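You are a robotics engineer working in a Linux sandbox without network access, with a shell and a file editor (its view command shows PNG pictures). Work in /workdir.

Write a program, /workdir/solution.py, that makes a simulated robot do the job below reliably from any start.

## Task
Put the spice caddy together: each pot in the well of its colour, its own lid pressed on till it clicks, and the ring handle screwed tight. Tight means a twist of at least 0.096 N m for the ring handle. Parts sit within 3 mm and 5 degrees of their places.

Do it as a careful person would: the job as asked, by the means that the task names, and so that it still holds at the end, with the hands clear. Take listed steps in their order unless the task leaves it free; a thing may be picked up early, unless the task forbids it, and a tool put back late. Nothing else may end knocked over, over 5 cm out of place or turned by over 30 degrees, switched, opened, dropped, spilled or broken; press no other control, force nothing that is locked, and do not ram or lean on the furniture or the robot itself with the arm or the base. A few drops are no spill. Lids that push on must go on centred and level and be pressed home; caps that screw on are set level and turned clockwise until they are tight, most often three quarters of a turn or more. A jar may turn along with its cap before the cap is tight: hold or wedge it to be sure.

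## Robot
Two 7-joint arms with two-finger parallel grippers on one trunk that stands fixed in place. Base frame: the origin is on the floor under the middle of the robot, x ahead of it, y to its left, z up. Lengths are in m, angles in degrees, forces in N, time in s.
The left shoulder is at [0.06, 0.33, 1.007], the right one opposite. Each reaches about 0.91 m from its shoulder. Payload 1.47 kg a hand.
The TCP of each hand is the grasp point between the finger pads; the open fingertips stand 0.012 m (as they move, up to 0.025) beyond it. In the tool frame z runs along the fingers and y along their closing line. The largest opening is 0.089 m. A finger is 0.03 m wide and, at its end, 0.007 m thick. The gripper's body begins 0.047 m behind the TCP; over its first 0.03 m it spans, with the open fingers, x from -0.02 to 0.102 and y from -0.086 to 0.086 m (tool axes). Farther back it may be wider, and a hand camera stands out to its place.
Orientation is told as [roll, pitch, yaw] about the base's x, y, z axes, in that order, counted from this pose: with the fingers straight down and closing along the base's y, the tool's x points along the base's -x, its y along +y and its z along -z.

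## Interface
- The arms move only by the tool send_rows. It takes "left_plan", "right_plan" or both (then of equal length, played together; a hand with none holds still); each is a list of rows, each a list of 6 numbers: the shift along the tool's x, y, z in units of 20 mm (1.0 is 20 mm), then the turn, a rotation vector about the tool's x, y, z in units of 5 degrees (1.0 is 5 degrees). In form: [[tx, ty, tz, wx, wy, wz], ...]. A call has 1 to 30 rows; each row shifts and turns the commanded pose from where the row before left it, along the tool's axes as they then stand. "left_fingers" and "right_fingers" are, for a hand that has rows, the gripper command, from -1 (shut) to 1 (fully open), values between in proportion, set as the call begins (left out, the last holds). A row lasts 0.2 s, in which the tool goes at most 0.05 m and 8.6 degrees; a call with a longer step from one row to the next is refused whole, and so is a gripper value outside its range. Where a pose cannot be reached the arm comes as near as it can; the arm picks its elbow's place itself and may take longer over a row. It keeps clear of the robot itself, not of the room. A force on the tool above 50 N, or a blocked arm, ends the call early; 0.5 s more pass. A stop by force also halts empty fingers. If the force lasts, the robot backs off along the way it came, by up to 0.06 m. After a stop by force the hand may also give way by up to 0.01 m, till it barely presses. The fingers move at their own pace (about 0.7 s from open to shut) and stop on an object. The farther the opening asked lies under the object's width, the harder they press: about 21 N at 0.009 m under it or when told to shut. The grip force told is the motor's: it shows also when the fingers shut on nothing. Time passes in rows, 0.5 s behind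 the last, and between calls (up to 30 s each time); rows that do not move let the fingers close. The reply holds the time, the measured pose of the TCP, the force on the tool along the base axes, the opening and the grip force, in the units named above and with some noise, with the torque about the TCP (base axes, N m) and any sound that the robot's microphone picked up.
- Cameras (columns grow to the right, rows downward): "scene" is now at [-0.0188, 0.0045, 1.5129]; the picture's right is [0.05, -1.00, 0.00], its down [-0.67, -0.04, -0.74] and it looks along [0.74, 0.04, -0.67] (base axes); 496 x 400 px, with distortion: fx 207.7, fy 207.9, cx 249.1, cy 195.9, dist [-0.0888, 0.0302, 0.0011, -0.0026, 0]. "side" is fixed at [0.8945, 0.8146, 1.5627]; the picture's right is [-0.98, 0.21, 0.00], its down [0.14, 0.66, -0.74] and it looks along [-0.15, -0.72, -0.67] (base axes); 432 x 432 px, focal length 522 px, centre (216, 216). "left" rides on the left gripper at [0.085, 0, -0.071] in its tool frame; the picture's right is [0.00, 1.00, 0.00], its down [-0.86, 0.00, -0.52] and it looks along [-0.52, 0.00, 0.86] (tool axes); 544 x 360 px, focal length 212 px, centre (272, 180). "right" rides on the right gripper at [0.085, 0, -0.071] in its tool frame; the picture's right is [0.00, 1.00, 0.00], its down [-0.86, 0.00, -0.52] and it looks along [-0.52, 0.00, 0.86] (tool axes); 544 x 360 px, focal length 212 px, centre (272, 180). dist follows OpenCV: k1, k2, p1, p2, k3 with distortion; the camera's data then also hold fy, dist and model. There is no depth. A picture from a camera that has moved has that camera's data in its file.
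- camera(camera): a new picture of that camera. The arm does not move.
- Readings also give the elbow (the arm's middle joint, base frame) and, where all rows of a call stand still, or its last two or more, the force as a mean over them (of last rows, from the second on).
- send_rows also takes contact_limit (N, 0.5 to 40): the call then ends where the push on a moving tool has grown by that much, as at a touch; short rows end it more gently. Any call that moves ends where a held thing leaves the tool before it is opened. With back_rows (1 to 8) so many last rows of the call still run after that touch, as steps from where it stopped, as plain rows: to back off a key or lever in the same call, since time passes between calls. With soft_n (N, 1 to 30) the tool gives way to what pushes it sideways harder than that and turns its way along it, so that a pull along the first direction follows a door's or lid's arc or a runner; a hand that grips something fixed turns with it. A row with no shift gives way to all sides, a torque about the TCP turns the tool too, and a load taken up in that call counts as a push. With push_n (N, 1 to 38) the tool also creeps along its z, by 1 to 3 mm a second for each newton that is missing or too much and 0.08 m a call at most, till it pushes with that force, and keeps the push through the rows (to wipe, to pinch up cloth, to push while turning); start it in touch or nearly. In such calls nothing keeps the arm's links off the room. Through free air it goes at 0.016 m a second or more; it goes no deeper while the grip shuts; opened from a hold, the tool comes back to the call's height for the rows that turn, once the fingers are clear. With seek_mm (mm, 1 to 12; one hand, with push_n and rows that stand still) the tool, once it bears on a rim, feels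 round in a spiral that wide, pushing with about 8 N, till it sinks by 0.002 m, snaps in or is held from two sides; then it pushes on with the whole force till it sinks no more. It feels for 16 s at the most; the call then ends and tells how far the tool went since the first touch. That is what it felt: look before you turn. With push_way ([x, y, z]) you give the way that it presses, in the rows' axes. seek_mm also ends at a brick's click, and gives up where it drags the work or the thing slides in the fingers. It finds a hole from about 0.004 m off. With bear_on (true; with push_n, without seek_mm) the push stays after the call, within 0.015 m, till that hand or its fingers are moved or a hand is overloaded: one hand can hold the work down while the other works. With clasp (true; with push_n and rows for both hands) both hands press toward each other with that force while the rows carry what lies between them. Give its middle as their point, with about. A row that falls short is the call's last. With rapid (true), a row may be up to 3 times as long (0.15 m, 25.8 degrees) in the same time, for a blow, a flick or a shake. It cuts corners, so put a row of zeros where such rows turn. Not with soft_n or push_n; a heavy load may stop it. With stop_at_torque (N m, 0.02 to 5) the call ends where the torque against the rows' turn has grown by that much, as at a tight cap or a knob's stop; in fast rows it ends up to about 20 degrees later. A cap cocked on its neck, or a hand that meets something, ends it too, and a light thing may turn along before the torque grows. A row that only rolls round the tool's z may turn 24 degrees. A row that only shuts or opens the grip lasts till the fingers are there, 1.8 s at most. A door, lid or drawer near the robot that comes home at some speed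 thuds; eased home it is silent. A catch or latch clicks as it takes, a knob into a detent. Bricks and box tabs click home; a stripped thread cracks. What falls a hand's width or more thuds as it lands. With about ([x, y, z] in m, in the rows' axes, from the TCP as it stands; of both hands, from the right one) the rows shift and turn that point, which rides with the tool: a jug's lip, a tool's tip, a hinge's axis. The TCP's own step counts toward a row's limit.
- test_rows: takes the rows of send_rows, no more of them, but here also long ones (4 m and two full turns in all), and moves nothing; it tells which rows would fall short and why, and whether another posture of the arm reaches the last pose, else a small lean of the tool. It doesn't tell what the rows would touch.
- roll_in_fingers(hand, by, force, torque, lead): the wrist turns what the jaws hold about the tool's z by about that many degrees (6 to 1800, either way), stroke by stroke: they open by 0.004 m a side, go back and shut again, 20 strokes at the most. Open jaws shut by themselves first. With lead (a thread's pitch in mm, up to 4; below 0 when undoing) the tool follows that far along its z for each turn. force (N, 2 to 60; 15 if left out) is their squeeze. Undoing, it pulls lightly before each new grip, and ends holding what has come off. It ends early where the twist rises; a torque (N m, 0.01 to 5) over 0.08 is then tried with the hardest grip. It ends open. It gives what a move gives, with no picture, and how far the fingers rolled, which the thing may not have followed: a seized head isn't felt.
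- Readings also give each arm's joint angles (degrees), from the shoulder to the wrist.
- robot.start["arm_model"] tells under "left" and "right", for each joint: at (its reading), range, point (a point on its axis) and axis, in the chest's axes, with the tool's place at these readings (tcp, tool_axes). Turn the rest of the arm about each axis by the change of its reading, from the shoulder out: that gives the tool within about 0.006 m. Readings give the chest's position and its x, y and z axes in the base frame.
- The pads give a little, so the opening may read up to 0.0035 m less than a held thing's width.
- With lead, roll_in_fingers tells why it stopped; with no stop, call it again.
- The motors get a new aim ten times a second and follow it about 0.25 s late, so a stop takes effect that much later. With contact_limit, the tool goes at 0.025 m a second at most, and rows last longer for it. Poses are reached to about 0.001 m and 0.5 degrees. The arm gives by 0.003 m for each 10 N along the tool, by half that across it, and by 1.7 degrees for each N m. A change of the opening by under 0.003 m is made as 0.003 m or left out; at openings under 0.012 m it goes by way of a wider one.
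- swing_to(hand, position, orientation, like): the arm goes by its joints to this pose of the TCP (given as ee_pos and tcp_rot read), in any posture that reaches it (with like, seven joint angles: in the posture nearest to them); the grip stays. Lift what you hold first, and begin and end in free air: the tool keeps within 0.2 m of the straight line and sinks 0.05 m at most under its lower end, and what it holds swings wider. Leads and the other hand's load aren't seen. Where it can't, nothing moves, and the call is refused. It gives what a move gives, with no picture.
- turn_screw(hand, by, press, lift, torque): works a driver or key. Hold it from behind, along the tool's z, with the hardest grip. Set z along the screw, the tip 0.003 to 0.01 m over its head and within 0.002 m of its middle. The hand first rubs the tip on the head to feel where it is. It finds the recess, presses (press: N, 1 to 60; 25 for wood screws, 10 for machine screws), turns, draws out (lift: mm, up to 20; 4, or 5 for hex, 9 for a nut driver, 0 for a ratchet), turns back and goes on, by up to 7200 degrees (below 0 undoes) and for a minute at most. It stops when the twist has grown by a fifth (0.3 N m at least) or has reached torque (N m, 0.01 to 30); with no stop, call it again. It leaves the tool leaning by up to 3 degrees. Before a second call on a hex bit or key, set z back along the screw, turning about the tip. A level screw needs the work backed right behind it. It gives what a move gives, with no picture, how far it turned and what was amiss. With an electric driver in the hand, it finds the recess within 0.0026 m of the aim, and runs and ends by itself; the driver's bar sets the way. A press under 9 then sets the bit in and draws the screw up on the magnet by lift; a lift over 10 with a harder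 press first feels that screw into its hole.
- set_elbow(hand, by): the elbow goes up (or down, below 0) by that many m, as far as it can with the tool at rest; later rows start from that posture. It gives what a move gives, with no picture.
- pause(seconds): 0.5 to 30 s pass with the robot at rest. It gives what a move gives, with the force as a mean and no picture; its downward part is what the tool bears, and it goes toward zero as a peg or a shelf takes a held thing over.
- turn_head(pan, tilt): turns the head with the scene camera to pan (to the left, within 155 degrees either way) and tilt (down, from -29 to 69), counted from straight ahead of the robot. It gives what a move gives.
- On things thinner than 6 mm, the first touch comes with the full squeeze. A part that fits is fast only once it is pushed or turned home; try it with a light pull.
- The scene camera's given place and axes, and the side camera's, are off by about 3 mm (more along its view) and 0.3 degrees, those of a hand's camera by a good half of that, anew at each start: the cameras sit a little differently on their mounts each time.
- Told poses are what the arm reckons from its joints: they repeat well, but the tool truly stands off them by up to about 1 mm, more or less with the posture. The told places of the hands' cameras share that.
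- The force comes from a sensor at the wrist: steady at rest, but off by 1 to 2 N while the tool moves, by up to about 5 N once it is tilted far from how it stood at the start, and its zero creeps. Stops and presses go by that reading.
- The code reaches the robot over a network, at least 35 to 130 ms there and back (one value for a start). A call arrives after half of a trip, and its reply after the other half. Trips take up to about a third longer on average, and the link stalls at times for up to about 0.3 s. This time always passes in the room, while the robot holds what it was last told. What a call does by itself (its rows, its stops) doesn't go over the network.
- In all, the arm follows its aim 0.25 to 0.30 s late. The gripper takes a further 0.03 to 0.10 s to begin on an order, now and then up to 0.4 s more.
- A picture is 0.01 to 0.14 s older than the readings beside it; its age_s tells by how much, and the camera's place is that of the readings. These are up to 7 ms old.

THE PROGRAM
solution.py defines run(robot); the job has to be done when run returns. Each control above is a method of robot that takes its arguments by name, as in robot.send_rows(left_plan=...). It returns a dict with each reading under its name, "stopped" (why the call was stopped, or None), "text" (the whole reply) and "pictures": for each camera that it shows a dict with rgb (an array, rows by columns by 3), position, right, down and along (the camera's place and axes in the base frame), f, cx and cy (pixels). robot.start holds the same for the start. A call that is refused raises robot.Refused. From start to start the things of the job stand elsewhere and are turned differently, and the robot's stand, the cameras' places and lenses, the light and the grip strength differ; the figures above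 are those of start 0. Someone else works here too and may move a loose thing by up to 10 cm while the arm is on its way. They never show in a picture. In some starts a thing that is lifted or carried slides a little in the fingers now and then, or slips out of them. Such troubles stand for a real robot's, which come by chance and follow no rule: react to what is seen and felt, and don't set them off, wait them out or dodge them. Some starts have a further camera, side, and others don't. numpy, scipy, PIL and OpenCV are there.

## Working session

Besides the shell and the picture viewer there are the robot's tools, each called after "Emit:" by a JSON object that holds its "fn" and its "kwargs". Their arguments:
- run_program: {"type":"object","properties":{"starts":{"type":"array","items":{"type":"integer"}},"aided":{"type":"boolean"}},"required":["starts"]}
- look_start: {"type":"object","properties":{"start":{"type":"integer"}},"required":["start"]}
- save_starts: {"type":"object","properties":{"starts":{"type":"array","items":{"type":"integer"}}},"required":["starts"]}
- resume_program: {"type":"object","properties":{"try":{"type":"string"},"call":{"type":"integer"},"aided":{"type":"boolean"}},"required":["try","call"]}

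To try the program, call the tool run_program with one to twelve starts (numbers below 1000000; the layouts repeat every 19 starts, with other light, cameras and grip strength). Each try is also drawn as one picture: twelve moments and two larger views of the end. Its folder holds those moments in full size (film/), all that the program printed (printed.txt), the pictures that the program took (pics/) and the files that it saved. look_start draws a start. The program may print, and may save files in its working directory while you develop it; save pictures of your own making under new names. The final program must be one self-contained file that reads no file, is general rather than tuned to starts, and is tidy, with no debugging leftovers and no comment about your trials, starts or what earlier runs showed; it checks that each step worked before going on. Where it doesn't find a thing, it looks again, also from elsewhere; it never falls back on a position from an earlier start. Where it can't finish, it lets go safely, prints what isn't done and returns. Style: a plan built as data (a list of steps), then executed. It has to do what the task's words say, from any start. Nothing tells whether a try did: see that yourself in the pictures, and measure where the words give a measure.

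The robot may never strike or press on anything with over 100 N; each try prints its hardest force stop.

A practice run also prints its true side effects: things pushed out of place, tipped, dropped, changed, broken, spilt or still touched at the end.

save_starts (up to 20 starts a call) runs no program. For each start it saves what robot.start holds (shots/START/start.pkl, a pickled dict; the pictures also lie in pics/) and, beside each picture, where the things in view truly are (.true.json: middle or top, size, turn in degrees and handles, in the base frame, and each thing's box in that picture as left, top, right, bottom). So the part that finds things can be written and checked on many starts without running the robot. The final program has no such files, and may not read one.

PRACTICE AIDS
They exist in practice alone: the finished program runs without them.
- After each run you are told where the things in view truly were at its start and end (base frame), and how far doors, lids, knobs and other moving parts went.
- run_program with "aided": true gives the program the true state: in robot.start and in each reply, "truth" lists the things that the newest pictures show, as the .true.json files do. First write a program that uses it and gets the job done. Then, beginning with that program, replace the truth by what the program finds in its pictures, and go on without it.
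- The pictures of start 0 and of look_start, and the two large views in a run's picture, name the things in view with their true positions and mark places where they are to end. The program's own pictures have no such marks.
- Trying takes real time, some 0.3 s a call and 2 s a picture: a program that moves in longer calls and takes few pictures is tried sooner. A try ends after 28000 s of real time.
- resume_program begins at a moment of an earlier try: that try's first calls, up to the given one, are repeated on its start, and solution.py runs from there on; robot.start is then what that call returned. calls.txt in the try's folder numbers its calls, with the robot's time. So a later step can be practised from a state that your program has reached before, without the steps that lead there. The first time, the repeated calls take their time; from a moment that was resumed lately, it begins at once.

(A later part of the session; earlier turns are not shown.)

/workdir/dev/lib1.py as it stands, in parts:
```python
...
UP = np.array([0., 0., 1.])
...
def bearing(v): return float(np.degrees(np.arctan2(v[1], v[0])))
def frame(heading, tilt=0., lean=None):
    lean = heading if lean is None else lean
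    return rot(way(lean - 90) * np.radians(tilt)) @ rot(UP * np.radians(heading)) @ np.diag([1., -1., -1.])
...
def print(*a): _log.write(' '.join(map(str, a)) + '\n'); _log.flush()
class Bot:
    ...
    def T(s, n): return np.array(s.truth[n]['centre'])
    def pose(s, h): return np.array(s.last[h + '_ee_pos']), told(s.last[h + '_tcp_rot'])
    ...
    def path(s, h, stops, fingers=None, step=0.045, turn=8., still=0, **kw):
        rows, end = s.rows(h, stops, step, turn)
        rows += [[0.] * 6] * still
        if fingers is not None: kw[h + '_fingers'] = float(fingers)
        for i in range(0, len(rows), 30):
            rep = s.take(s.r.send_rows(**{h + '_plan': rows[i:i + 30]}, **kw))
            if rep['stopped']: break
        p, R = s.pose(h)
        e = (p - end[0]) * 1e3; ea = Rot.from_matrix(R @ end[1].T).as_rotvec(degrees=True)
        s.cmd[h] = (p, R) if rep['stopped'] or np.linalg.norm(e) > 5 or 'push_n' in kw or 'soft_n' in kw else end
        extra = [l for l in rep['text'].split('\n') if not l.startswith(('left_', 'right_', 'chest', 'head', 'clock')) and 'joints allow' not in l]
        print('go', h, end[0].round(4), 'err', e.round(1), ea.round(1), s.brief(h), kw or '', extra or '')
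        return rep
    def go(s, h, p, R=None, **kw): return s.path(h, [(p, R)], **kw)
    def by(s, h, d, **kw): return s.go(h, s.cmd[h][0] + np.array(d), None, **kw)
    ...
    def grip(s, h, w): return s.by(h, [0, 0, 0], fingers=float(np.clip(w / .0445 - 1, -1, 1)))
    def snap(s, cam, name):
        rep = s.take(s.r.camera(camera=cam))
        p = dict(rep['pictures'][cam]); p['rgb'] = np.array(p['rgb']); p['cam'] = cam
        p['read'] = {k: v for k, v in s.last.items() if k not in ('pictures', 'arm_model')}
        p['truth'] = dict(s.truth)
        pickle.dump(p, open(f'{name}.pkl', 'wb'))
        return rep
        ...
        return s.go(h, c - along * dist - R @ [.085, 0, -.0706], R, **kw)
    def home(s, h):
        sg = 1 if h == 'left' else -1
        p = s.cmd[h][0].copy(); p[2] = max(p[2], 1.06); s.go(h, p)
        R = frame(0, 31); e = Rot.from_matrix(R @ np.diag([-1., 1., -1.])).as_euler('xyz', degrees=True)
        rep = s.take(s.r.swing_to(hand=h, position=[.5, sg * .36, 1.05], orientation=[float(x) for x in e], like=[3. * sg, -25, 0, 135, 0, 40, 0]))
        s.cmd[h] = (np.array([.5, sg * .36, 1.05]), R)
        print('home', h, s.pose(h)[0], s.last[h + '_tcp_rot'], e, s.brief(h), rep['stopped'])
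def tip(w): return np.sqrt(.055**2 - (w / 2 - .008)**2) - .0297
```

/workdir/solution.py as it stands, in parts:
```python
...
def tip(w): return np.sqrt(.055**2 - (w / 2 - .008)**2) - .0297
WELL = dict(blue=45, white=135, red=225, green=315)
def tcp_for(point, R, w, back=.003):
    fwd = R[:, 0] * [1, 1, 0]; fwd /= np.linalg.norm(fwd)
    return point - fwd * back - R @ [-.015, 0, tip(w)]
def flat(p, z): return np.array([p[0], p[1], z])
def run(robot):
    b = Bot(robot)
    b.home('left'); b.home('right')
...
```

View /workdir/dev/m.png

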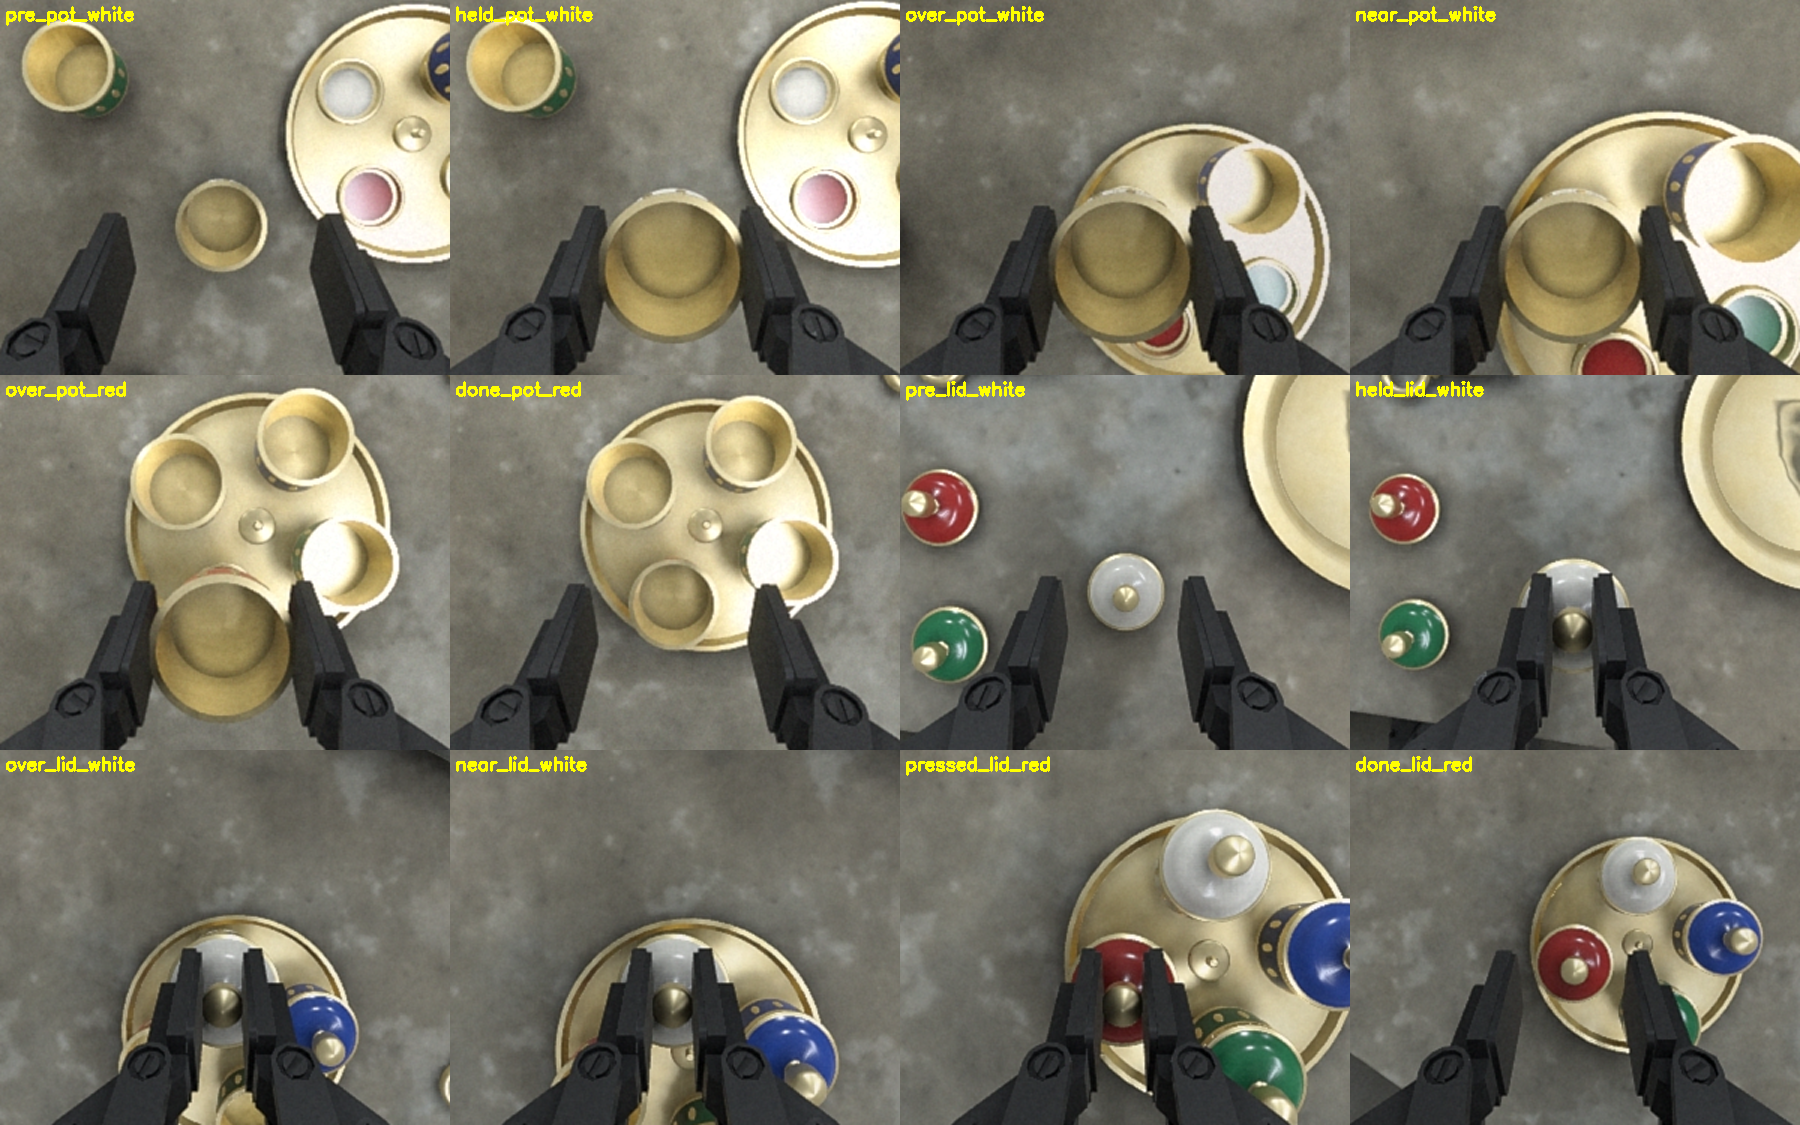

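```bash
cd /workdir; f=runs/005_start3/log.txt; grep -v '^depth' $f | sed -E 's/j=\[[^]]*\]//; s/go (left|right) \[[^]]*\]//; s/M=\[[^]]*\]//' | cut -c1-260 | awk 'NR>=72' | grep -v "^{" | awk '/---/{n=0} {n++; if(n==1||n>6)print}' | cut -c1-150; grep -m1 'stopped in row' $f | sed 's/.*contact_limit//'
```

```text
 err [ 0.   1.3 -1.6] [ 0.2 -0.2  0.2] t=101.5 F=[0.4, -0.3, -0.1]  o=0.0439 g=0.1   
 err [0.  0.  1.2] [ 0. -0. -0.] t=111.1 F=[0.2, -0.4, 2.0]  o=0.0161 g=27.9   
 err [0.  0.  2.4] [ 0.1 -0.1 -0. ] t=112.3 F=[0.2, -0.6, 3.2]  o=0.0161 g=28.1   
 err [0.  0.1 3.6] [-0.1 -0.  -0.1] t=113.5 F=[1.2, 0.4, 3.4]  o=0.0161 g=27.8   
 err [0.5 0.4 4.7] [-0.1  0.  -0.1] t=114.7 F=[-0.2, -0.8, 4.1]  o=0.0161 g=28.2   
 err [0.3 0.3 5.9] [-0.1 -0.  -0.1] t=115.8 F=[0.6, 0.1, 4.9]  o=0.0161 g=28.1   
 err [0.2 0.2 1.2] [-0.1 -0.  -0.1] t=117.0 F=[-0.3, -1.4, 6.9]  o=0.0161 g=28.1   
 err [0.5 0.2 2.3] [ 0.1 -0.1  0.1] t=118.1 F=[-0.4, -0.5, 7.6]  o=0.0161 g=28.3   
 err [0.7 0.3 3.5] [ 0.1 -0.2  0.1] t=119.3 F=[-1.0, -0.8, 8.6]  o=0.0161 g=28.2   
 err [ 0.4 -0.2 -2.4] [ 0.2  0.  -0.1] t=120.1 F=[0.9, 0.3, 3.4]  o=0.0161 g=27.6   
 err [ 0.2 -0.2 -2.5] [ 0.1 -0.  -0.1] t=121.9 F=[0.4, -0.6, -0.1]  o=0.0396 g=0.1  {'right_fingers': -0.10112359550561789} ['heard: snap']
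 err [-0.3 -0.1 -5.4] [-0.4  0.5 -0.1] t=123.2 F=[0.2, -0.6, -0.1]  o=0.0396 g=0.1   
--- lid green
 err [1.7 1.1 1.5] [ 0.2 -0.6  0.2] t=133.2 F=[-0.2, -0.3, -0.7]  o=0.0161 g=28.1   
 err [1.3 0.2 3.7] [ 0.1 -0.4  0.2] t=135.9 F=[0.4, -0.4, 0.5]  o=0.0161 g=28.0  {'contact_limit': 3} ["stopped in row 9 (right hand): the force on th
 err [0.1 0.  1.1] [-0. -0.  0.] t=137.0 F=[0.3, -0.3, 1.9]  o=0.0161 g=27.7   
 err [0.2 0.  2.3] [-0.1 -0.  -0.1] t=138.2 F=[0.1, -0.2, 3.3]  o=0.0161 g=28.0   
 err [0.  0.  3.5] [ 0.  -0.2 -0.1] t=139.3 F=[0.8, -0.5, 4.0]  o=0.0161 g=27.6   
 err [0.3 0.2 4.6] [ 0.1 -0.1  0. ] t=140.5 F=[-0.7, -0.9, 5.8]  o=0.0161 g=28.0   
 err [0.2 0.2 5.8] [ 0.  -0.2 -0.1] t=141.6 F=[-0.2, -1.1, 6.4]  o=0.0161 g=27.7   
 err [0.2 0.1 1.1] [ 0.1 -0.  -0. ] t=142.8 F=[-1.2, -1.4, 8.4]  o=0.0161 g=28.1   
 err [0.6 0.2 1.9] [ 0.2 -0.1 -0. ] t=143.9 F=[-1.5, -2.2, 9.8]  o=0.0161 g=27.6   
 err [0.9 0.5 3.1] [ 0.2 -0.2 -0. ] t=145.1 F=[-2.8, -2.0, 11.1]  o=0.0161 g=27.8   
 err [ 0.7  0.1 -2. ] [ 0.2 -0.1  0.2] t=145.9 F=[2.3, 0.8, 4.4]  o=0.0156 g=27.3   
 err [ 0.7  0.  -2.1] [ 0.2 -0.1  0.2] t=147.7 F=[0.5, -0.5, 0.0]  o=0.04 g=0.0  {'right_fingers': -0.10112359550561789} ['heard: snap']
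 err [-0.4 -0.2 -5.5] [0.1 0.3 0.1] t=148.8 F=[0.2, 0.1, 0.2]  o=0.04 g=0.0   
--- lid red
 err [ 0.1 -0.4 -1.5] [-0.1  0.3 -0. ] t=158.4 F=[0.4, -0.5, -2.0]  o=0.0161 g=27.6   
 err [ 1.  -0.1  4.5] [-0.   0.2 -0. ] t=160.6 F=[0.5, -0.4, -0.2]  o=0.0161 g=27.6  {'contact_limit': 3} ["stopped in row 8 (right hand): the force o
 err [-0.5  0.   1.1] [-0. -0.  0.] t=161.8 F=[0.5, -0.6, 1.8]  o=0.0161 g=27.5   
 err [-0.5  0.1  2.3] [-0. -0.  0.] t=162.9 F=[0.3, -0.7, 3.0]  o=0.0161 g=28.3   
 err [-0.3  0.2  3.5] [ 0.1 -0.1  0. ] t=164.1 F=[-0.1, -1.1, 4.1]  o=0.0161 g=28.1   
 err [-0.1  0.2  4.6] [ 0.2 -0.1  0.1] t=165.2 F=[-0.1, -0.4, 5.1]  o=0.0161 g=28.0   
 err [0.  0.2 5.8] [ 0.2 -0.1  0.1] t=166.4 F=[0.3, -0.1, 6.3]  o=0.0161 g=27.5   
 err [0.  0.  1.2] [ 0.  -0.2 -0.1] t=167.5 F=[0.3, -0.5, 7.5]  o=0.0161 g=27.8   
 err [0.2 0.1 2.3] [ 0.  -0.2 -0.1] t=168.7 F=[-0.3, -0.9, 9.0]  o=0.0161 g=27.5   
 err [0.3 0.2 3.5] [ 0.  -0.2 -0.1] t=169.8 F=[-1.1, -1.6, 9.8]  o=0.0161 g=27.8   
 err [ 0.8  0.  -0.7] [ 0.2 -0.2 -0. ] t=170.6 F=[1.9, 0.4, 5.2]  o=0.0161 g=28.1   
 err [ 0.6 -0.1 -0.7] [ 0.2 -0.1 -0. ] t=172.6 F=[0.7, -0.3, 0.0]  o=0.04 g=0.1  {'right_fingers': -0.10112359550561789} ['heard: snap']
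 err [-1.4 -0.2 -6.5] [-0.3 -0.1 -0.1] t=174.3 F=[0.7, -0.3, 0.0]  o=0.04 g=0.2   
 err [1.2 0.9 0.7] [ 0.2  0.3 -0.2] t=178.1 F=[0.9, -0.2, -0.2]  o=0.04 g=0.0   
': 4} ["stopped in row 9 (left hand): the force on the tool changed by as much as was asked; the commanded pose now lies on the row's line, as far along as the tool got"]
```

```bash
cd /workdir; awk '$2>69 && $2<74' runs/005_start3/calls.txt
python3 - <<'E'
s=open('/workdir/dev/lib1.py').read()
s=s.replace("if rep['stopped'] or np.linalg.norm(e) > 5 or 'push_n'","if rep['stopped'] or 'out of reach' in rep['text'] or 'push_n'")
s+='''WELL = dict(blue=45, white=135, red=225, green=315)
def tcp_for(point, R, w, back=.003):
    fwd = R[:, 0] * [1, 1, 0]; fwd /= np.linalg.norm(fwd)
    return point - fwd * back - R @ [-.015, 0, tip(w)]
def flat(p, z): return np.array([p[0], p[1], z])
def down(R): return [float(v) for v in R.T @ -UP]
'''
open('/workdir/dev/lib1.py','w').write(s)
E
cat > dev/e4.py <<'E'
def run(robot):
    b = Bot(robot)
    b.snap('scene', 'sc')
    h = 'right'
    for c in ('blue', 'white', 'green', 'red'):
        print('--- lid', c)
        p = flat(b.T(c + ' pot lid'), .75); R = frame(bearing(p - b.sh[h]), 31)
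        g = tcp_for(p + [0, 0, .0205], R, .016)
        b.go(h, g + [0, 0, .07], R, fingers=0)
        b.go(h, g, R, step=.02); b.grip(h, 0)
        b.by(h, [0, 0, .09], step=.02)
        w = b.T(c + ' spice pot')
        Q = frame(bearing(w - b.sh[h]), 31); t = tcp_for(flat(w, .754 + .0345 + .0205), Q, .016)
        if c == 'red': t += [.002, .001, 0]
        b.path(h, [(t + [0, 0, .05], Q), (t + [0, 0, .012], Q)])
        b.go(h, t + [0, 0, -.004], Q, step=.002, contact_limit=2)
        print('depth', (b.pose(h)[0] - t) * 1e3)
        if c == 'blue':
            b.grip(h, .04); b.by(h, [0, 0, .03]); b.grip(h, 0); b.snap(h, 'a'); print(b.truth[c + ' pot lid'])
            b.go(h, tcp_for(flat(w, .826), Q, 0, .008), step=.002, contact_limit=2)
            for f in (3, 5, 7, 9, 12, 16, 20):
                b.by(h, [0, 0, 0], still=8, push_n=f, push_way=down(Q)); print('depth', (b.pose(h)[0] - t) * 1e3)
            b.by(h, [0, 0, .01])
        elif c == 'white':
            for f in (12, 20, 28):
                b.by(h, [0, 0, 0], still=10, push_n=f, push_way=down(Q)); print('depth', (b.pose(h)[0] - t) * 1e3)
            b.by(h, [0, 0, .002], still=3); b.grip(h, .04)
        elif c == 'green':
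            b.by(h, [0, 0, 0], still=10, push_n=4, push_way=down(Q)); print('depth', (b.pose(h)[0] - t) * 1e3)
            b.grip(h, .04)
        else:
            b.by(h, [0, 0, 0], still=3, push_n=14, push_way=down(Q), seek_mm=4); print('depth', (b.pose(h)[0] - t) * 1e3)
            b.grip(h, .04)
        b.by(h, [0, 0, .07]); b.snap(h, f'done_lid_{c}'); print(b.truth[c + ' pot lid'], b.truth['caddy plate'])
    b.go(h, [.5, -.36, 1.05], frame(0, 31))
E
cat dev/lib1.py dev/e4.py > solution.py
cat > dev/lg <<'E'
#!/bin/bash
sed -E "s/j=\[[^]]*\]//; s/go (left|right) \[[^]]*\]//; s/'push_way': \[[^]]*\],?//; s/the force on the tool changed by as much as was asked.*got/contact/; s/'size': \[[^]]*\], //g" $1 | cut -c1-${2:-260}
E
chmod +x dev/lg
```

```text
63 70.4 s send_rows
64 73.3 s send_rows
65 73.3 s camera
```

Emit:
{"fn": "resume_program", "kwargs": {"try": "005_start3", "call": 63, "aided": true}}

```text
start 3: the program ran to its end; ended at 183 s after 56 calls; force stops 0; side effects: none; picture: runs/006_start3/film.png
truly, at the start (base frame, m): caddy plate middle [0.707, 0.072, 0.758], turned -90.0 degrees; red spice pot middle [0.56, 0.287, 0.77], turned -76.0 degrees; green spice pot middle [0.783, 0.273, 0.77], turned -71.0 degrees; blue spice pot middle [0.566, 0.089, 0.77], turned -60.0 degrees; white spice pot middle [0.678, 0.206, 0.77], turned -108.0 degrees; ring handle middle [0.769, -0.13, 0.757], turned -167.0 degrees; red pot lid middle [0.661, -0.113, 0.769], turned 138.0 degrees; green pot lid middle [0.57, -0.134, 0.769], turned -67.0 degrees; blue pot lid middle [0.759, -0.241, 0.769], turned 111.0 degrees; white pot lid middle [0.623, -0.247, 0.769], turned 152.0 degrees
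truly, at the end (base frame, m): caddy plate middle [0.708, 0.072, 0.758], turned -90.0 degrees; red spice pot middle [0.672, 0.108, 0.774], turned -80.0 degrees; green spice pot middle [0.673, 0.037, 0.774], turned -92.0 degrees; blue spice pot middle [0.743, 0.037, 0.774], turned -61.0 degrees; white spice pot middle [0.743, 0.108, 0.774], turned -114.0 degrees; ring handle middle [0.769, -0.13, 0.757], turned -167.0 degrees; red pot lid middle [0.672, 0.109, 0.808], turned 159.0 degrees; green pot lid middle [0.69, 0.05, 0.813], turned -54.0 degrees; blue pot lid middle [0.743, 0.037, 0.807], turned 130.0 degrees; white pot lid middle [0.746, 0.11, 0.812], turned 168.0 degrees; plain brass plate middle [0.75, -0.41, 0.76], turned 0.0 degrees; water jug middle [0.65, 0.7, 0.855], turned -160.0 degrees
```

```bash
cd /workdir; dev/lg runs/006_start3/log.txt 330
```

```text
--- lid blue
 err [-0.8  0.2 -0.8] [-0.2  0.1  0. ] t=72.8 F=[-0.2, -0.4, -0.4] M=[0.07, -0.04, 0.03] o=0.0444 g=0.1  {'right_fingers': 0.0} 
 err [ 0.6 -0.5 -0. ] [-0.2 -0.1 -0.1] t=74.1 F=[0.4, 0.1, -0.2] M=[0.0, 0.03, -0.01] o=0.0444 g=0.0   
 err [ 0.2 -0.3 -0.4] [-0.2 -0.  -0.1] t=75.3 F=[0.5, 0.3, 0.0] M=[0.04, 0.04, 0.01] o=0.0161 g=27.9  {'right_fingers': -1.0} 
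 err [-0.2 -0.2 -0.4] [-0.2  0.1 -0.1] t=76.8 F=[0.3, -0.3, -1.2] M=[0.04, 0.02, 0.02] o=0.0161 g=27.9   
 err [ 1.3 -0.2  1. ] [-0.1 -0.  -0. ] t=79.7 F=[0.8, -0.2, -0.4] M=[0.02, 0.1, 0.03] o=0.0161 g=27.7   
 err [0.9 0.1 7.5] [-0.1 -0.  -0. ] t=81.7 F=[0.2, -0.2, -1.0] M=[0.04, 0.01, 0.01] o=0.0161 g=27.7  {'contact_limit': 2} ["stopped in row 7 (right hand): contact"]
depth [0.8967 0.0987 3.4881]
 err [-1.  -0.3 -1.7] [ 0. -0. -0.] t=83.5 F=[0.5, 0.0, -0.3] M=[0.02, 0.04, 0.01] o=0.04 g=0.1  {'right_fingers': -0.10112359550561789} 
 err [-0.6 -0.2 -1.5] [ 0. -0.  0.] t=85.0 F=[0.3, -0.1, -0.1] M=[0.02, 0.03, 0.0] o=0.04 g=0.1   
 err [-0.6 -0.2 -1.6] [ 0. -0.  0.] t=86.9 F=[0.2, -0.2, 0.0] M=[0.03, 0.02, 0.01] o=0.0 g=21.6  {'right_fingers': -1.0} 
{'name': 'blue pot lid', 'centre': [0.743, 0.036, 0.808], 'yaw': 133.0, 'tilt': 0, 'foot_top_z': [0.789, 0.827]}
 err [-0.3 -0.4 -1.3] [ 0. -0.  0.] t=89.3 F=[0.3, -0.1, -0.2] M=[0.02, 0.04, 0.01] o=0.0 g=21.9  {'contact_limit': 2} 
 err [ 0.1  0.1 -3.7] [ 0.1 -0.2  0. ] t=91.6 F=[-0.8, -0.5, 3.2] M=[0.02, 0.0, 0.01] o=0.0 g=21.9  {'push_n': 3, } 
depth [-4.0033 -2.1013 12.7881]
 err [-0.1 -0.1 -0.2] [ 0.1 -0.   0.1] t=94.0 F=[-0.8, -0.2, 4.9] M=[0.03, 0.0, 0.01] o=0.0 g=22.3  {'push_n': 5, } 
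depth [-4.1033 -2.2013 12.5881]
 err [0.5 0.2 0. ] [ 0.1 -0.2 -0. ] t=96.3 F=[-1.8, -1.0, 6.7] M=[0.07, 0.0, 0.02] o=0.0 g=21.4  {'push_n': 7, } 
depth [-3.6033 -2.0013 12.5881]
 err [ 0.1  0.  -0.2] [ 0.  -0.1 -0. ] t=98.7 F=[-1.8, -0.9, 8.7] M=[0.03, 0.03, 0.02] o=0.0 g=22.4  {'push_n': 9, } 
depth [-3.5033 -2.0013 12.3881]
 err [0.5 0.4 0. ] [ 0.1 -0.3 -0.1] t=101.0 F=[-2.8, -1.7, 12.2] M=[0.02, 0.03, 0.01] o=0.0 g=22.5  {'push_n': 12, } 
depth [-3.0033 -1.6013 12.3881]
 err [ 0.4  0.4 -0.6] [ 0.2 -0.1 -0. ] t=103.4 F=[-5.1, -2.2, 16.3] M=[0.01, 0.08, -0.02] o=0.0 g=22.3  {'push_n': 16, } ['heard: snap']
depth [-2.6033 -1.2013 11.7881]
 err [-0.1  0.1 -0.1] [ 0.1 -0.2 -0. ] t=105.8 F=[-5.9, -3.6, 20.2] M=[0.03, 0.14, 0.02] o=0.0 g=22.2  {'push_n': 20, } 
depth [-2.7033 -1.1013 11.6881]
 err [ -0.3  -0.1 -10. ] [-0.3  0.7  0.1] t=106.5 F=[-3.0, -1.7, 10.3] M=[0.05, 0.05, 0.04] o=0.0 g=22.5   
 err [  0.3  -0.9 -20.5] [-0.6  1.1 -0. ] t=107.5 F=[1.2, -0.7, 0.1] M=[0.09, 0.14, 0.09] o=0.0 g=21.6   
{'name': 'blue pot lid', 'centre': [0.744, 0.037, 0.807], 'yaw': 132.0, 'tilt': 0, 'foot_top_z': [0.788, 0.826]} {'name': 'caddy plate', 'centre': [0.707, 0.072, 0.758], 'yaw': -90.0, 'tilt': 0, 'foot_top_z': [0.75, 0.767]}
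--- lid white
 err [ -0.5   0.3 -14.5] [-0.4  1.1 -0.1] t=110.2 F=[0.5, -0.6, -0.1] M=[0.07, 0.05, 0.04] o=0.0449 g=0.1  {'right_fingers': 0.0} 
 err [ -1.6   0.1 -13.2] [-0.4  1.  -0.1] t=111.6 F=[0.9, -0.5, 1.3] M=[0.03, 0.02, 0.02] o=0.0449 g=0.8   
 err [ 0.3  0.6 -5.3] [-0.3  0.6 -0.2] t=112.9 F=[-0.4, -0.7, 11.3] M=[0.09, 0.0, 0.02] o=0.0161 g=27.9  {'right_fingers': -1.0} 
 err [ -0.2  -1.1 -14.4] [-0.4  1.4 -0.1] t=115.3 F=[0.7, -0.2, -1.1] M=[0.03, 0.07, 0.01] o=0.0161 g=27.7   
 err [ -0.    0.1 -13.7] [-0.2  0.8  0.1] t=117.8 F=[-0.6, -1.0, 6.2] M=[0.09, -0.02, 0.02] o=0.0161 g=27.7   
 err [-1.8 -0.3  2.1] [-0.1  0.9  0.2] t=118.9 F=[-0.7, -0.2, 1.1] M=[0.07, 0.03, 0.03] o=0.0161 g=27.9  {'contact_limit': 2} ["stopped in row 2 (right hand): contact"]
depth [-1.8273 -0.2899 -1.9119]
 err [2.4 0.3 0.3] [ 0.3 -0.4  0. ] t=121.6 F=[-1.5, -0.6, 11.0] M=[0.2, -0.01, 0.05] o=0.0161 g=27.6  {'push_n': 12, } 
depth [ 0.5727  0.0101 -1.6119]
 err [ 2.   1.5 -0.1] [ 0.4 -0.8 -0.1] t=124.4 F=[-1.1, -0.7, 19.0] M=[0.18, -0.07, 0.03] o=0.0161 g=28.0  {'push_n': 20, } 
depth [ 2.5727  1.5101 -1.7119]
 err [ 0.5  0.3 -0.2] [ 0.3 -0.3  0.1] t=127.1 F=[-4.5, -2.4, 26.8] M=[0.15, 0.03, 0.02] o=0.0161 g=27.8  {'push_n': 28, } 
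depth [ 3.0727  1.8101 -1.9119]
 err [ 0.3  0.3 -1.9] [-0.2  0.2 -0.1] t=128.5 F=[-4.3, -2.5, 25.7] M=[0.08, 0.07, 0.01] o=0.0161 g=27.4   
 err [ 0.   0.  -1.8] [-0.2  0.2 -0.1] t=130.5 F=[0.4, -0.4, -0.1] M=[0.06, 0.05, 0.03] o=0.04 g=0.1  {'right_fingers': -0.10112359550561789} 
 err [ -2.6  -2.4 -31.7] [-1.4  1.7 -0.1] t=131.6 F=[0.5, -0.7, 0.5] M=[0.07, 0.09, 0.06] o=0.04 g=0.1   
{'name': 'white pot lid', 'centre': [0.746, 0.11, 0.812], 'yaw': 168.0, 'tilt': 18, 'foot_top_z': [0.782, 0.841]} {'name': 'caddy plate', 'centre': [0.708, 0.072, 0.758], 'yaw': -90.0, 'tilt': 0, 'foot_top_z': [0.75, 0.767]}
--- lid green
 err [ -4.   -1.6 -19.6] [-1.6  2.  -0.1] t=134.3 F=[0.3, -0.4, -0.3] M=[0.05, 0.03, 0.02] o=0.0449 g=0.0  {'right_fingers': 0.0} 
 err [ -6.8  -2.4 -18.5] [-1.4  2.  -0.3] t=136.3 F=[-2.8, 0.1, 5.3] M=[-0.04, 0.07, -0.02] o=0.0471 g=11.2   
 err [ -3.4  -2.2 -12. ] [-0.8  0.9 -0.4] t=137.5 F=[0.3, -0.6, 10.8] M=[0.16, 0.02, 0.02] o=0.0161 g=28.1  {'right_fingers': -1.0} 
 err [ -3.7  -2.  -20.3] [-1.3  1.7 -0.3] t=139.8 F=[0.4, -0.2, -1.0] M=[0.03, 0.06, 0.02] o=0.0161 g=27.8   
 err [ -1.8   0.4 -18.3] [-0.9  1.  -0. ] t=141.6 F=[-0.7, -0.2, 8.8] M=[0.19, -0.05, 0.04] o=0.0161 g=28.4   
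 err [-1.8  1.2 -2.7] [-0.8  0.9 -0. ] t=142.6 F=[0.1, -0.3, 0.2] M=[0.06, 0.05, 0.03] o=0.0161 g=27.9  {'contact_limit': 2} ["stopped in row 3 (right hand): contact"]
depth [-1.7788  1.2318 -6.7119]
 err [ 0.6  0.  -0.2] [ 0.2 -0.3  0. ] t=145.3 F=[-0.6, -0.9, 3.4] M=[0.07, 0.03, 0.04] o=0.0161 g=27.7  {'push_n': 4, } 
depth [-1.1788  1.2318 -6.9119]
 err [-0.3 -0.2 -0.2] [-0.1  0.1  0. ] t=146.9 F=[0.3, -0.1, -0.1] M=[0.02, 0.04, 0.01] o=0.04 g=0.0  {'right_fingers': -0.10112359550561789} 
 err [-0.2  0.5 -2.3] [-0.1  0.2  0. ] t=148.6 F=[0.4, -0.2, -0.2] M=[0.04, 0.04, 0.02] o=0.04 g=0.0   
{'name': 'green pot lid', 'centre': [0.69, 0.05, 0.813], 'yaw': -54.0, 'tilt': 0, 'foot_top_z': [0.794, 0.832]} {'name': 'caddy plate', 'centre': [0.708, 0.072, 0.758], 'yaw': -90.0, 'tilt': 0, 'foot_top_z': [0.75, 0.767]}
--- lid red
 err [-1.9  2.  -2.1] [-0.1  0.2  0.4] t=150.0 F=[0.1, 0.2, 0.1] M=[0.0, 0.04, 0.0] o=0.0439 g=0.0  {'right_fingers': 0.0} 
 err [-0.3  0.4 -1.9] [-0.1  0.2  0.1] t=151.4 F=[0.5, -0.2, 0.2] M=[0.03, 0.07, 0.03] o=0.0439 g=0.0   
 err [-0.5  0.3 -2.1] [-0.2  0.3  0.1] t=152.5 F=[0.4, -0.7, 0.2] M=[0.02, 0.05, 0.02] o=0.0156 g=27.6  {'right_fingers': -1.0} 
 err [-0.8  0.2 -1.8] [-0.2  0.3  0.1] t=154.2 F=[0.6, -0.2, -1.1] M=[0.03, 0.06, 0.01] o=0.0156 g=28.0   
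 err [-0.9  0.9 -3.4] [-0.2  0.2 -0.3] t=156.1 F=[0.0, -0.7, -1.1] M=[0.09, 0.02, 0.04] o=0.0156 g=28.0   
 err [-0.5 -0.3  2.5] [-0.2  0.2 -0. ] t=158.2 F=[0.2, -0.4, 0.2] M=[0.01, 0.06, 0.01] o=0.0156 g=27.8  {'contact_limit': 2} ["stopped in row 8 (right hand): contact"]
depth [-0.5212 -0.2514 -1.5119]
 err [-0.9  0.4 -1.2] [ 0.2 -0.8  1. ] t=175.4 F=[1.4, -3.9, 8.6] M=[-0.11, 0.11, 0.04] o=0.0161 g=27.9  {'push_n': 14,  'seek_mm': 4} ['the right tool went since the first touch: [-0.0014, 0.0003, -0.001]']
depth [-1.4212  0.1486 -2.7119]
 err [ 0.  -1.1 -0.3] [-0.2  0.8  0. ] t=177.7 F=[0.8, -0.5, -0.2] M=[0.06, 0.09, 0.05] o=0.04 g=0.0  {'right_fingers': -0.10112359550561789} ['heard: snap']
 err [-2.7  1.1 -9.3] [-0.2  0.8 -0.1] t=178.8 F=[0.8, -0.7, -0.1] M=[0.11, 0.1, 0.07] o=0.04 g=0.1   
{'name': 'red pot lid', 'centre': [0.672, 0.109, 0.808], 'yaw': 159.0, 'tilt': 0, 'foot_top_z': [0.789, 0.827]} {'name': 'caddy plate', 'centre': [0.708, 0.072, 0.758], 'yaw': -90.0, 'tilt': 0, 'foot_top_z': [0.75, 0.767]}
 err [-1.1  2.1 -5.7] [-0.1  1.1 -0.1] t=182.6 F=[0.9, -0.4, -0.4] M=[0.05, 0.08, 0.02] o=0.04 g=0.0   
```

```bash
cd /workdir; python3 - <<'E'
s=open('/workdir/dev/lib1.py').read()
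s=s.replace("    def home(s, h):","    def sync(s, h): s.cmd[h] = s.pose(h)\n    def home(s, h):")
s=s.replace("if rep['stopped'] or 'out of reach' in rep['text'] or 'push_n' in kw or 'soft_n' in kw else end","if rep['stopped'] or 'out of reach' in rep['text'] else end")
open('/workdir/dev/lib1.py','w').write(s)
E
cat > dev/e4.py <<'E'
def run(robot):
    b = Bot(robot)
    b.snap('scene', 'sc')
    h = 'right'
    for c, fs in (('blue', (8, 12, 16, 20, 25)), ('white', (6,)), ('green', (9,)), ('red', ())):
        print('--- lid', c)
        p = flat(b.T(c + ' pot lid'), .75); R = frame(bearing(p - b.sh[h]), 31)
        g = tcp_for(p + [0, 0, .0205], R, .016)
        b.go(h, g + [0, 0, .07], R, fingers=0); b.sync(h)
        b.go(h, g, R, step=.02); b.grip(h, 0)
        b.by(h, [0, 0, .09], step=.02)
        w = b.T(c + ' spice pot')
        Q = frame(bearing(w - b.sh[h]), 31); t = tcp_for(flat(w, .754 + .0345 + .0205), Q, .016)
        b.path(h, [(t + [0, 0, .05], Q), (t + [0, 0, .012], Q)])
        b.go(h, t + [0, 0, -.004], Q, step=.002, contact_limit=3)
        print('depth', (b.pose(h)[0] - t) * 1e3)
        for f in fs:
            b.by(h, [0, 0, 0], still=8, push_n=f, push_way=down(Q)); print('depth', (b.pose(h)[0] - t) * 1e3)
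        if fs: b.by(h, [0, 0, .0008 * fs[-1]], still=3)
        b.grip(h, .04)
        b.by(h, [0, 0, .05]); b.sync(h); b.snap(h, f'done_lid_{c}'); print(b.truth[c + ' pot lid'])
        b.go(h, t, Q); b.grip(h, 0); b.by(h, [0, 0, .004], still=3); b.snap(h, 'x'); print('PULL', b.truth[c + ' pot lid']['centre'], b.truth[c + ' spice pot']['centre'])
        b.by(h, [0, 0, -.004]); b.grip(h, .04); b.by(h, [0, 0, .06]); b.sync(h)
    b.go(h, [.5, -.36, 1.05], frame(0, 31))
E
cat dev/lib1.py dev/e4.py > solution.py
```

```text
(no output)
```

Emit:
{"fn": "resume_program", "kwargs": {"try": "005_start3", "call": 63, "aided": true}}

```text
start 3: the program ran to its end; ended at 179 s after 76 calls; force stops 0; side effects: none; picture: runs/007_start3/film.png
truly, at the start (base frame, m): caddy plate middle [0.707, 0.072, 0.758], turned -90.0 degrees; red spice pot middle [0.56, 0.287, 0.77], turned -76.0 degrees; green spice pot middle [0.783, 0.273, 0.77], turned -71.0 degrees; blue spice pot middle [0.566, 0.089, 0.77], turned -60.0 degrees; white spice pot middle [0.678, 0.206, 0.77], turned -108.0 degrees; ring handle middle [0.769, -0.13, 0.757], turned -167.0 degrees; red pot lid middle [0.661, -0.113, 0.769], turned 138.0 degrees; green pot lid middle [0.57, -0.134, 0.769], turned -67.0 degrees; blue pot lid middle [0.759, -0.241, 0.769], turned 111.0 degrees; white pot lid middle [0.623, -0.247, 0.769], turned 152.0 degrees
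truly, at the end (base frame, m): caddy plate middle [0.708, 0.072, 0.758], turned -90.0 degrees; red spice pot middle [0.672, 0.107, 0.774], turned -92.0 degrees; green spice pot middle [0.672, 0.036, 0.774], turned -91.0 degrees; blue spice pot middle [0.744, 0.037, 0.774], turned -60.0 degrees; white spice pot middle [0.743, 0.107, 0.774], turned -115.0 degrees; ring handle middle [0.769, -0.13, 0.757], turned -167.0 degrees; red pot lid middle [0.672, 0.107, 0.808], turned 154.0 degrees; green pot lid middle [0.672, 0.036, 0.808], turned -57.0 degrees; blue pot lid middle [0.744, 0.037, 0.807], turned 132.0 degrees; white pot lid middle [0.744, 0.107, 0.808], turned 175.0 degrees; plain brass plate middle [0.75, -0.41, 0.76], turned 0.0 degrees; water jug middle [0.65, 0.7, 0.855], turned -160.0 degrees
```

```bash
cd /workdir; dev/lg runs/007_start3/log.txt 330 | awk '/---/{n=0} {n++; if(n==1||n>7)print}' | sed -E "s/M=\[[^]]*\]//; s/\{'right_fingers[^}]*\}//"
```

```text
--- lid blue
depth [-0.0033 -0.0013  0.0881]
 err [ 0.5  0.3 -0.2] [ 0.2 -0.4 -0. ] t=83.8 F=[-1.7, -0.6, 6.6]  o=0.0161 g=28.2  {'push_n': 8, } 
depth [ 0.4967  0.2987 -0.1119]
 err [1.9 1.1 0. ] [ 0.3 -0.6 -0. ] t=86.1 F=[-3.9, -1.8, 11.4]  o=0.0161 g=27.9  {'push_n': 12, } 
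depth [1.8967 1.0987 0.0881]
 err [ 2.2  1.3 -0.9] [ 0.4 -0.7 -0. ] t=88.5 F=[-4.6, -1.9, 15.0]  o=0.0161 g=27.9  {'push_n': 16, } 
depth [ 2.1967  1.2987 -0.8119]
 err [ 2.9  2.1 -3.1] [ 0.5 -1.  -0. ] t=90.8 F=[-5.6, -2.6, 19.0]  o=0.0156 g=28.4  {'push_n': 20, } ['heard: snap']
depth [ 2.8967  2.0987 -3.0119]
 err [ 3.5  2.5 -2.9] [ 0.7 -1.3 -0. ] t=93.2 F=[-7.2, -3.1, 24.2]  o=0.0156 g=28.1  {'push_n': 25, } 
depth [ 3.4967  2.4987 -2.8119]
 err [  1.8   1.1 -23.4] [ 0.4 -0.5  0. ] t=94.5 F=[0.1, 0.5, 4.7]  o=0.0156 g=27.8   
 err [  1.7   1.1 -23.5] [ 0.5 -0.5  0.1] t=95.9 F=[0.4, -0.1, -0.1]  o=0.04 g=0.1   
 err [  0.   -0.4 -29.9] [-0.1  0.2 -0. ] t=96.9 F=[0.4, -0.5, -0.5]  o=0.04 g=0.0   
{'name': 'blue pot lid', 'centre': [0.744, 0.037, 0.807], 'yaw': 132.0, 'tilt': 0, 'foot_top_z': [0.788, 0.826]}
 err [1.9 0.5 4. ] [ 0.3 -0.4 -0.1] t=97.7 F=[0.6, -0.1, 1.5]  o=0.04 g=0.1   
 err [0.9 0.6 0.8] [ 0.  -0.1 -0.1] t=98.8 F=[0.6, 0.7, 1.0]  o=0.0161 g=28.3   
 err [ 1.   0.5 -0.5] [-0.   0.1 -0.1] t=100.2 F=[0.3, -0.4, -2.9]  o=0.0161 g=28.0   
PULL [0.744, 0.037, 0.81] [0.744, 0.037, 0.777]
 err [1.1 0.5 0.7] [ 0.  -0.  -0.1] t=101.0 F=[0.1, -0.2, -1.0]  o=0.0161 g=28.0   
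 err [-0.   0.7 -0.1] [ 0.  -0.  -0.1] t=102.1 F=[0.3, -0.2, -0.3]  o=0.04 g=0.0   
 err [0.3 0.2 0.1] [-0.   0.1 -0.1] t=103.1 F=[0.3, -0.1, -0.4]  o=0.04 g=0.1   
--- lid white
depth [ 1.1727 -2.2899  5.2881]
 err [-0.1  0.1 -0.2] [ 0.  -0.3 -0. ] t=118.2 F=[-0.4, -1.3, 4.7]  o=0.0161 g=28.0  {'push_n': 6, } 
depth [ 1.0727 -2.1899  5.0881]
 err [-0.1  0.1 -4.9] [-0.1 -0.  -0.1] t=119.5 F=[0.7, -0.8, 2.6]  o=0.0161 g=28.0   
 err [-0.2  1.2 -5.9] [ 0.5 -0.  -0. ] t=121.2 F=[0.5, -0.5, 0.0]  o=0.04 g=0.1   
 err [-0.3  0.3 -5.2] [ 0.5 -0.1 -0.1] t=122.2 F=[0.4, -0.4, -0.1]  o=0.04 g=0.0   
{'name': 'white pot lid', 'centre': [0.743, 0.107, 0.81], 'yaw': 177.0, 'tilt': 7, 'foot_top_z': [0.787, 0.834]}
 err [-0.1  0.2 -0.6] [-0.3 -0.1  0.1] t=123.3 F=[0.0, -0.1, 0.1]  o=0.04 g=0.1   
 err [-0.6 -0.2 -0.5] [-0.3  0.   0.1] t=124.4 F=[0.5, -0.5, -0.2]  o=0.0161 g=28.0   
 err [-0.1 -0.2 -0.7] [-0.3  0.   0.1] t=125.8 F=[0.3, -0.5, -1.0]  o=0.0161 g=28.2   
PULL [0.743, 0.107, 0.812] [0.743, 0.107, 0.774]
 err [-0.1 -0.1 -0.4] [-0.3  0.   0.1] t=126.6 F=[0.3, -0.3, -1.0]  o=0.0161 g=27.9   
 err [-0.   0.  -0.5] [-0.3  0.   0.1] t=127.7 F=[0.4, -0.4, 0.0]  o=0.04 g=0.1   
 err [ 0.1 -0.2 -1.3] [-0.4  0.1  0.1] t=128.7 F=[0.8, -0.5, -0.8]  o=0.04 g=0.1   
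--- lid green
depth [ 0.3231 -0.6715  0.2881]
 err [ 0.4  0.2 -0.2] [ 0.3 -0.3  0.1] t=142.9 F=[-2.1, -0.2, 8.6]  o=0.0161 g=28.2  {'push_n': 9, } 
depth [ 0.7231 -0.4715  0.0881]
 err [-0.4 -0.3 -7. ] [-0.1  0.   0. ] t=144.2 F=[0.9, 1.6, 0.7]  o=0.0161 g=27.7   
 err [ 0.1 -1.2 -7.9] [-0.1  0.   0. ] t=145.4 F=[0.6, -0.4, -0.1]  o=0.04 g=0.1   
 err [-0.2 -0.1 -8.1] [-0.1  0.1  0.1] t=146.3 F=[0.2, 0.1, -0.4]  o=0.04 g=0.0   
{'name': 'green pot lid', 'centre': [0.672, 0.036, 0.808], 'yaw': -57.0, 'tilt': 0, 'foot_top_z': [0.789, 0.827]}
 err [-0.2 -0.7 -0.3] [-0.  -0.1 -0.4] t=148.1 F=[0.5, 0.1, -0.1]  o=0.04 g=0.0   
 err [-0.1 -0.6 -0.8] [-0.  -0.1 -0.4] t=150.0 F=[0.5, -0.1, -0.2]  o=0.0161 g=28.2   
 err [ 0.2 -0.4 -0.4] [-0.  -0.1 -0.4] t=151.3 F=[0.5, -0.2, -1.0]  o=0.0161 g=27.9   
PULL [0.672, 0.036, 0.813] [0.672, 0.036, 0.774]
 err [ 0.1 -0.2  0.1] [-0.  -0.1 -0.4] t=152.1 F=[0.6, -0.2, -0.8]  o=0.0161 g=28.4   
 err [ 0.1 -0.2  0.3] [-0.  -0.1 -0.4] t=153.1 F=[0.8, -0.1, 0.1]  o=0.04 g=0.2   
 err [ 0.5 -0.5  0.4] [-0.  -0.1 -0.4] t=154.2 F=[0.6, -0.2, 0.2]  o=0.04 g=0.1   
--- lid red
depth [ 1.5788 -0.9514 -0.0119]
 err [-1.1 -0.2 -0.9] [-0.1 -0.1 -0.1] t=167.9 F=[0.6, -0.4, -0.1]  o=0.04 g=0.1   ['heard: snap']
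 err [-1.3 -0.5 -0.8] [-0.  0.  0.] t=169.0 F=[0.5, -0.3, -0.2]  o=0.04 g=0.1   
{'name': 'red pot lid', 'centre': [0.672, 0.107, 0.808], 'yaw': 154.0, 'tilt': 0, 'foot_top_z': [0.789, 0.827]}
 err [ 0.2  0.  -0.2] [-0.1  0.1 -0. ] t=170.1 F=[0.7, -0.7, -0.3]  o=0.04 g=0.0   
 err [ 0.6 -0.4 -0.2] [-0.1  0.1 -0.1] t=171.3 F=[1.1, -0.6, 0.2]  o=0.0161 g=28.1   
 err [ 0.6 -0.4 -0.6] [-0.1  0.1 -0.1] t=172.6 F=[0.7, -0.2, -2.9]  o=0.0161 g=28.0   
PULL [0.671, 0.107, 0.812] [0.672, 0.108, 0.777]
 err [ 1.  -0.2 -0. ] [ 0.   0.1 -0.1] t=173.4 F=[0.4, -0.5, -1.5]  o=0.0161 g=28.2   
 err [-0.  -0.4  0.2] [-0.1  0.1 -0.1] t=174.4 F=[0.7, -0.6, -0.4]  o=0.04 g=0.1   
 err [ 0.4  0.  -0.1] [ 0.   0.1 -0.1] t=175.5 F=[0.3, -0.1, -0.3]  o=0.04 g=0.0   
 err [-1.1  0.7 -0.6] [-0.   0.  -0.1] t=179.2 F=[0.8, -0.4, -0.3]  o=0.04 g=0.0   
```

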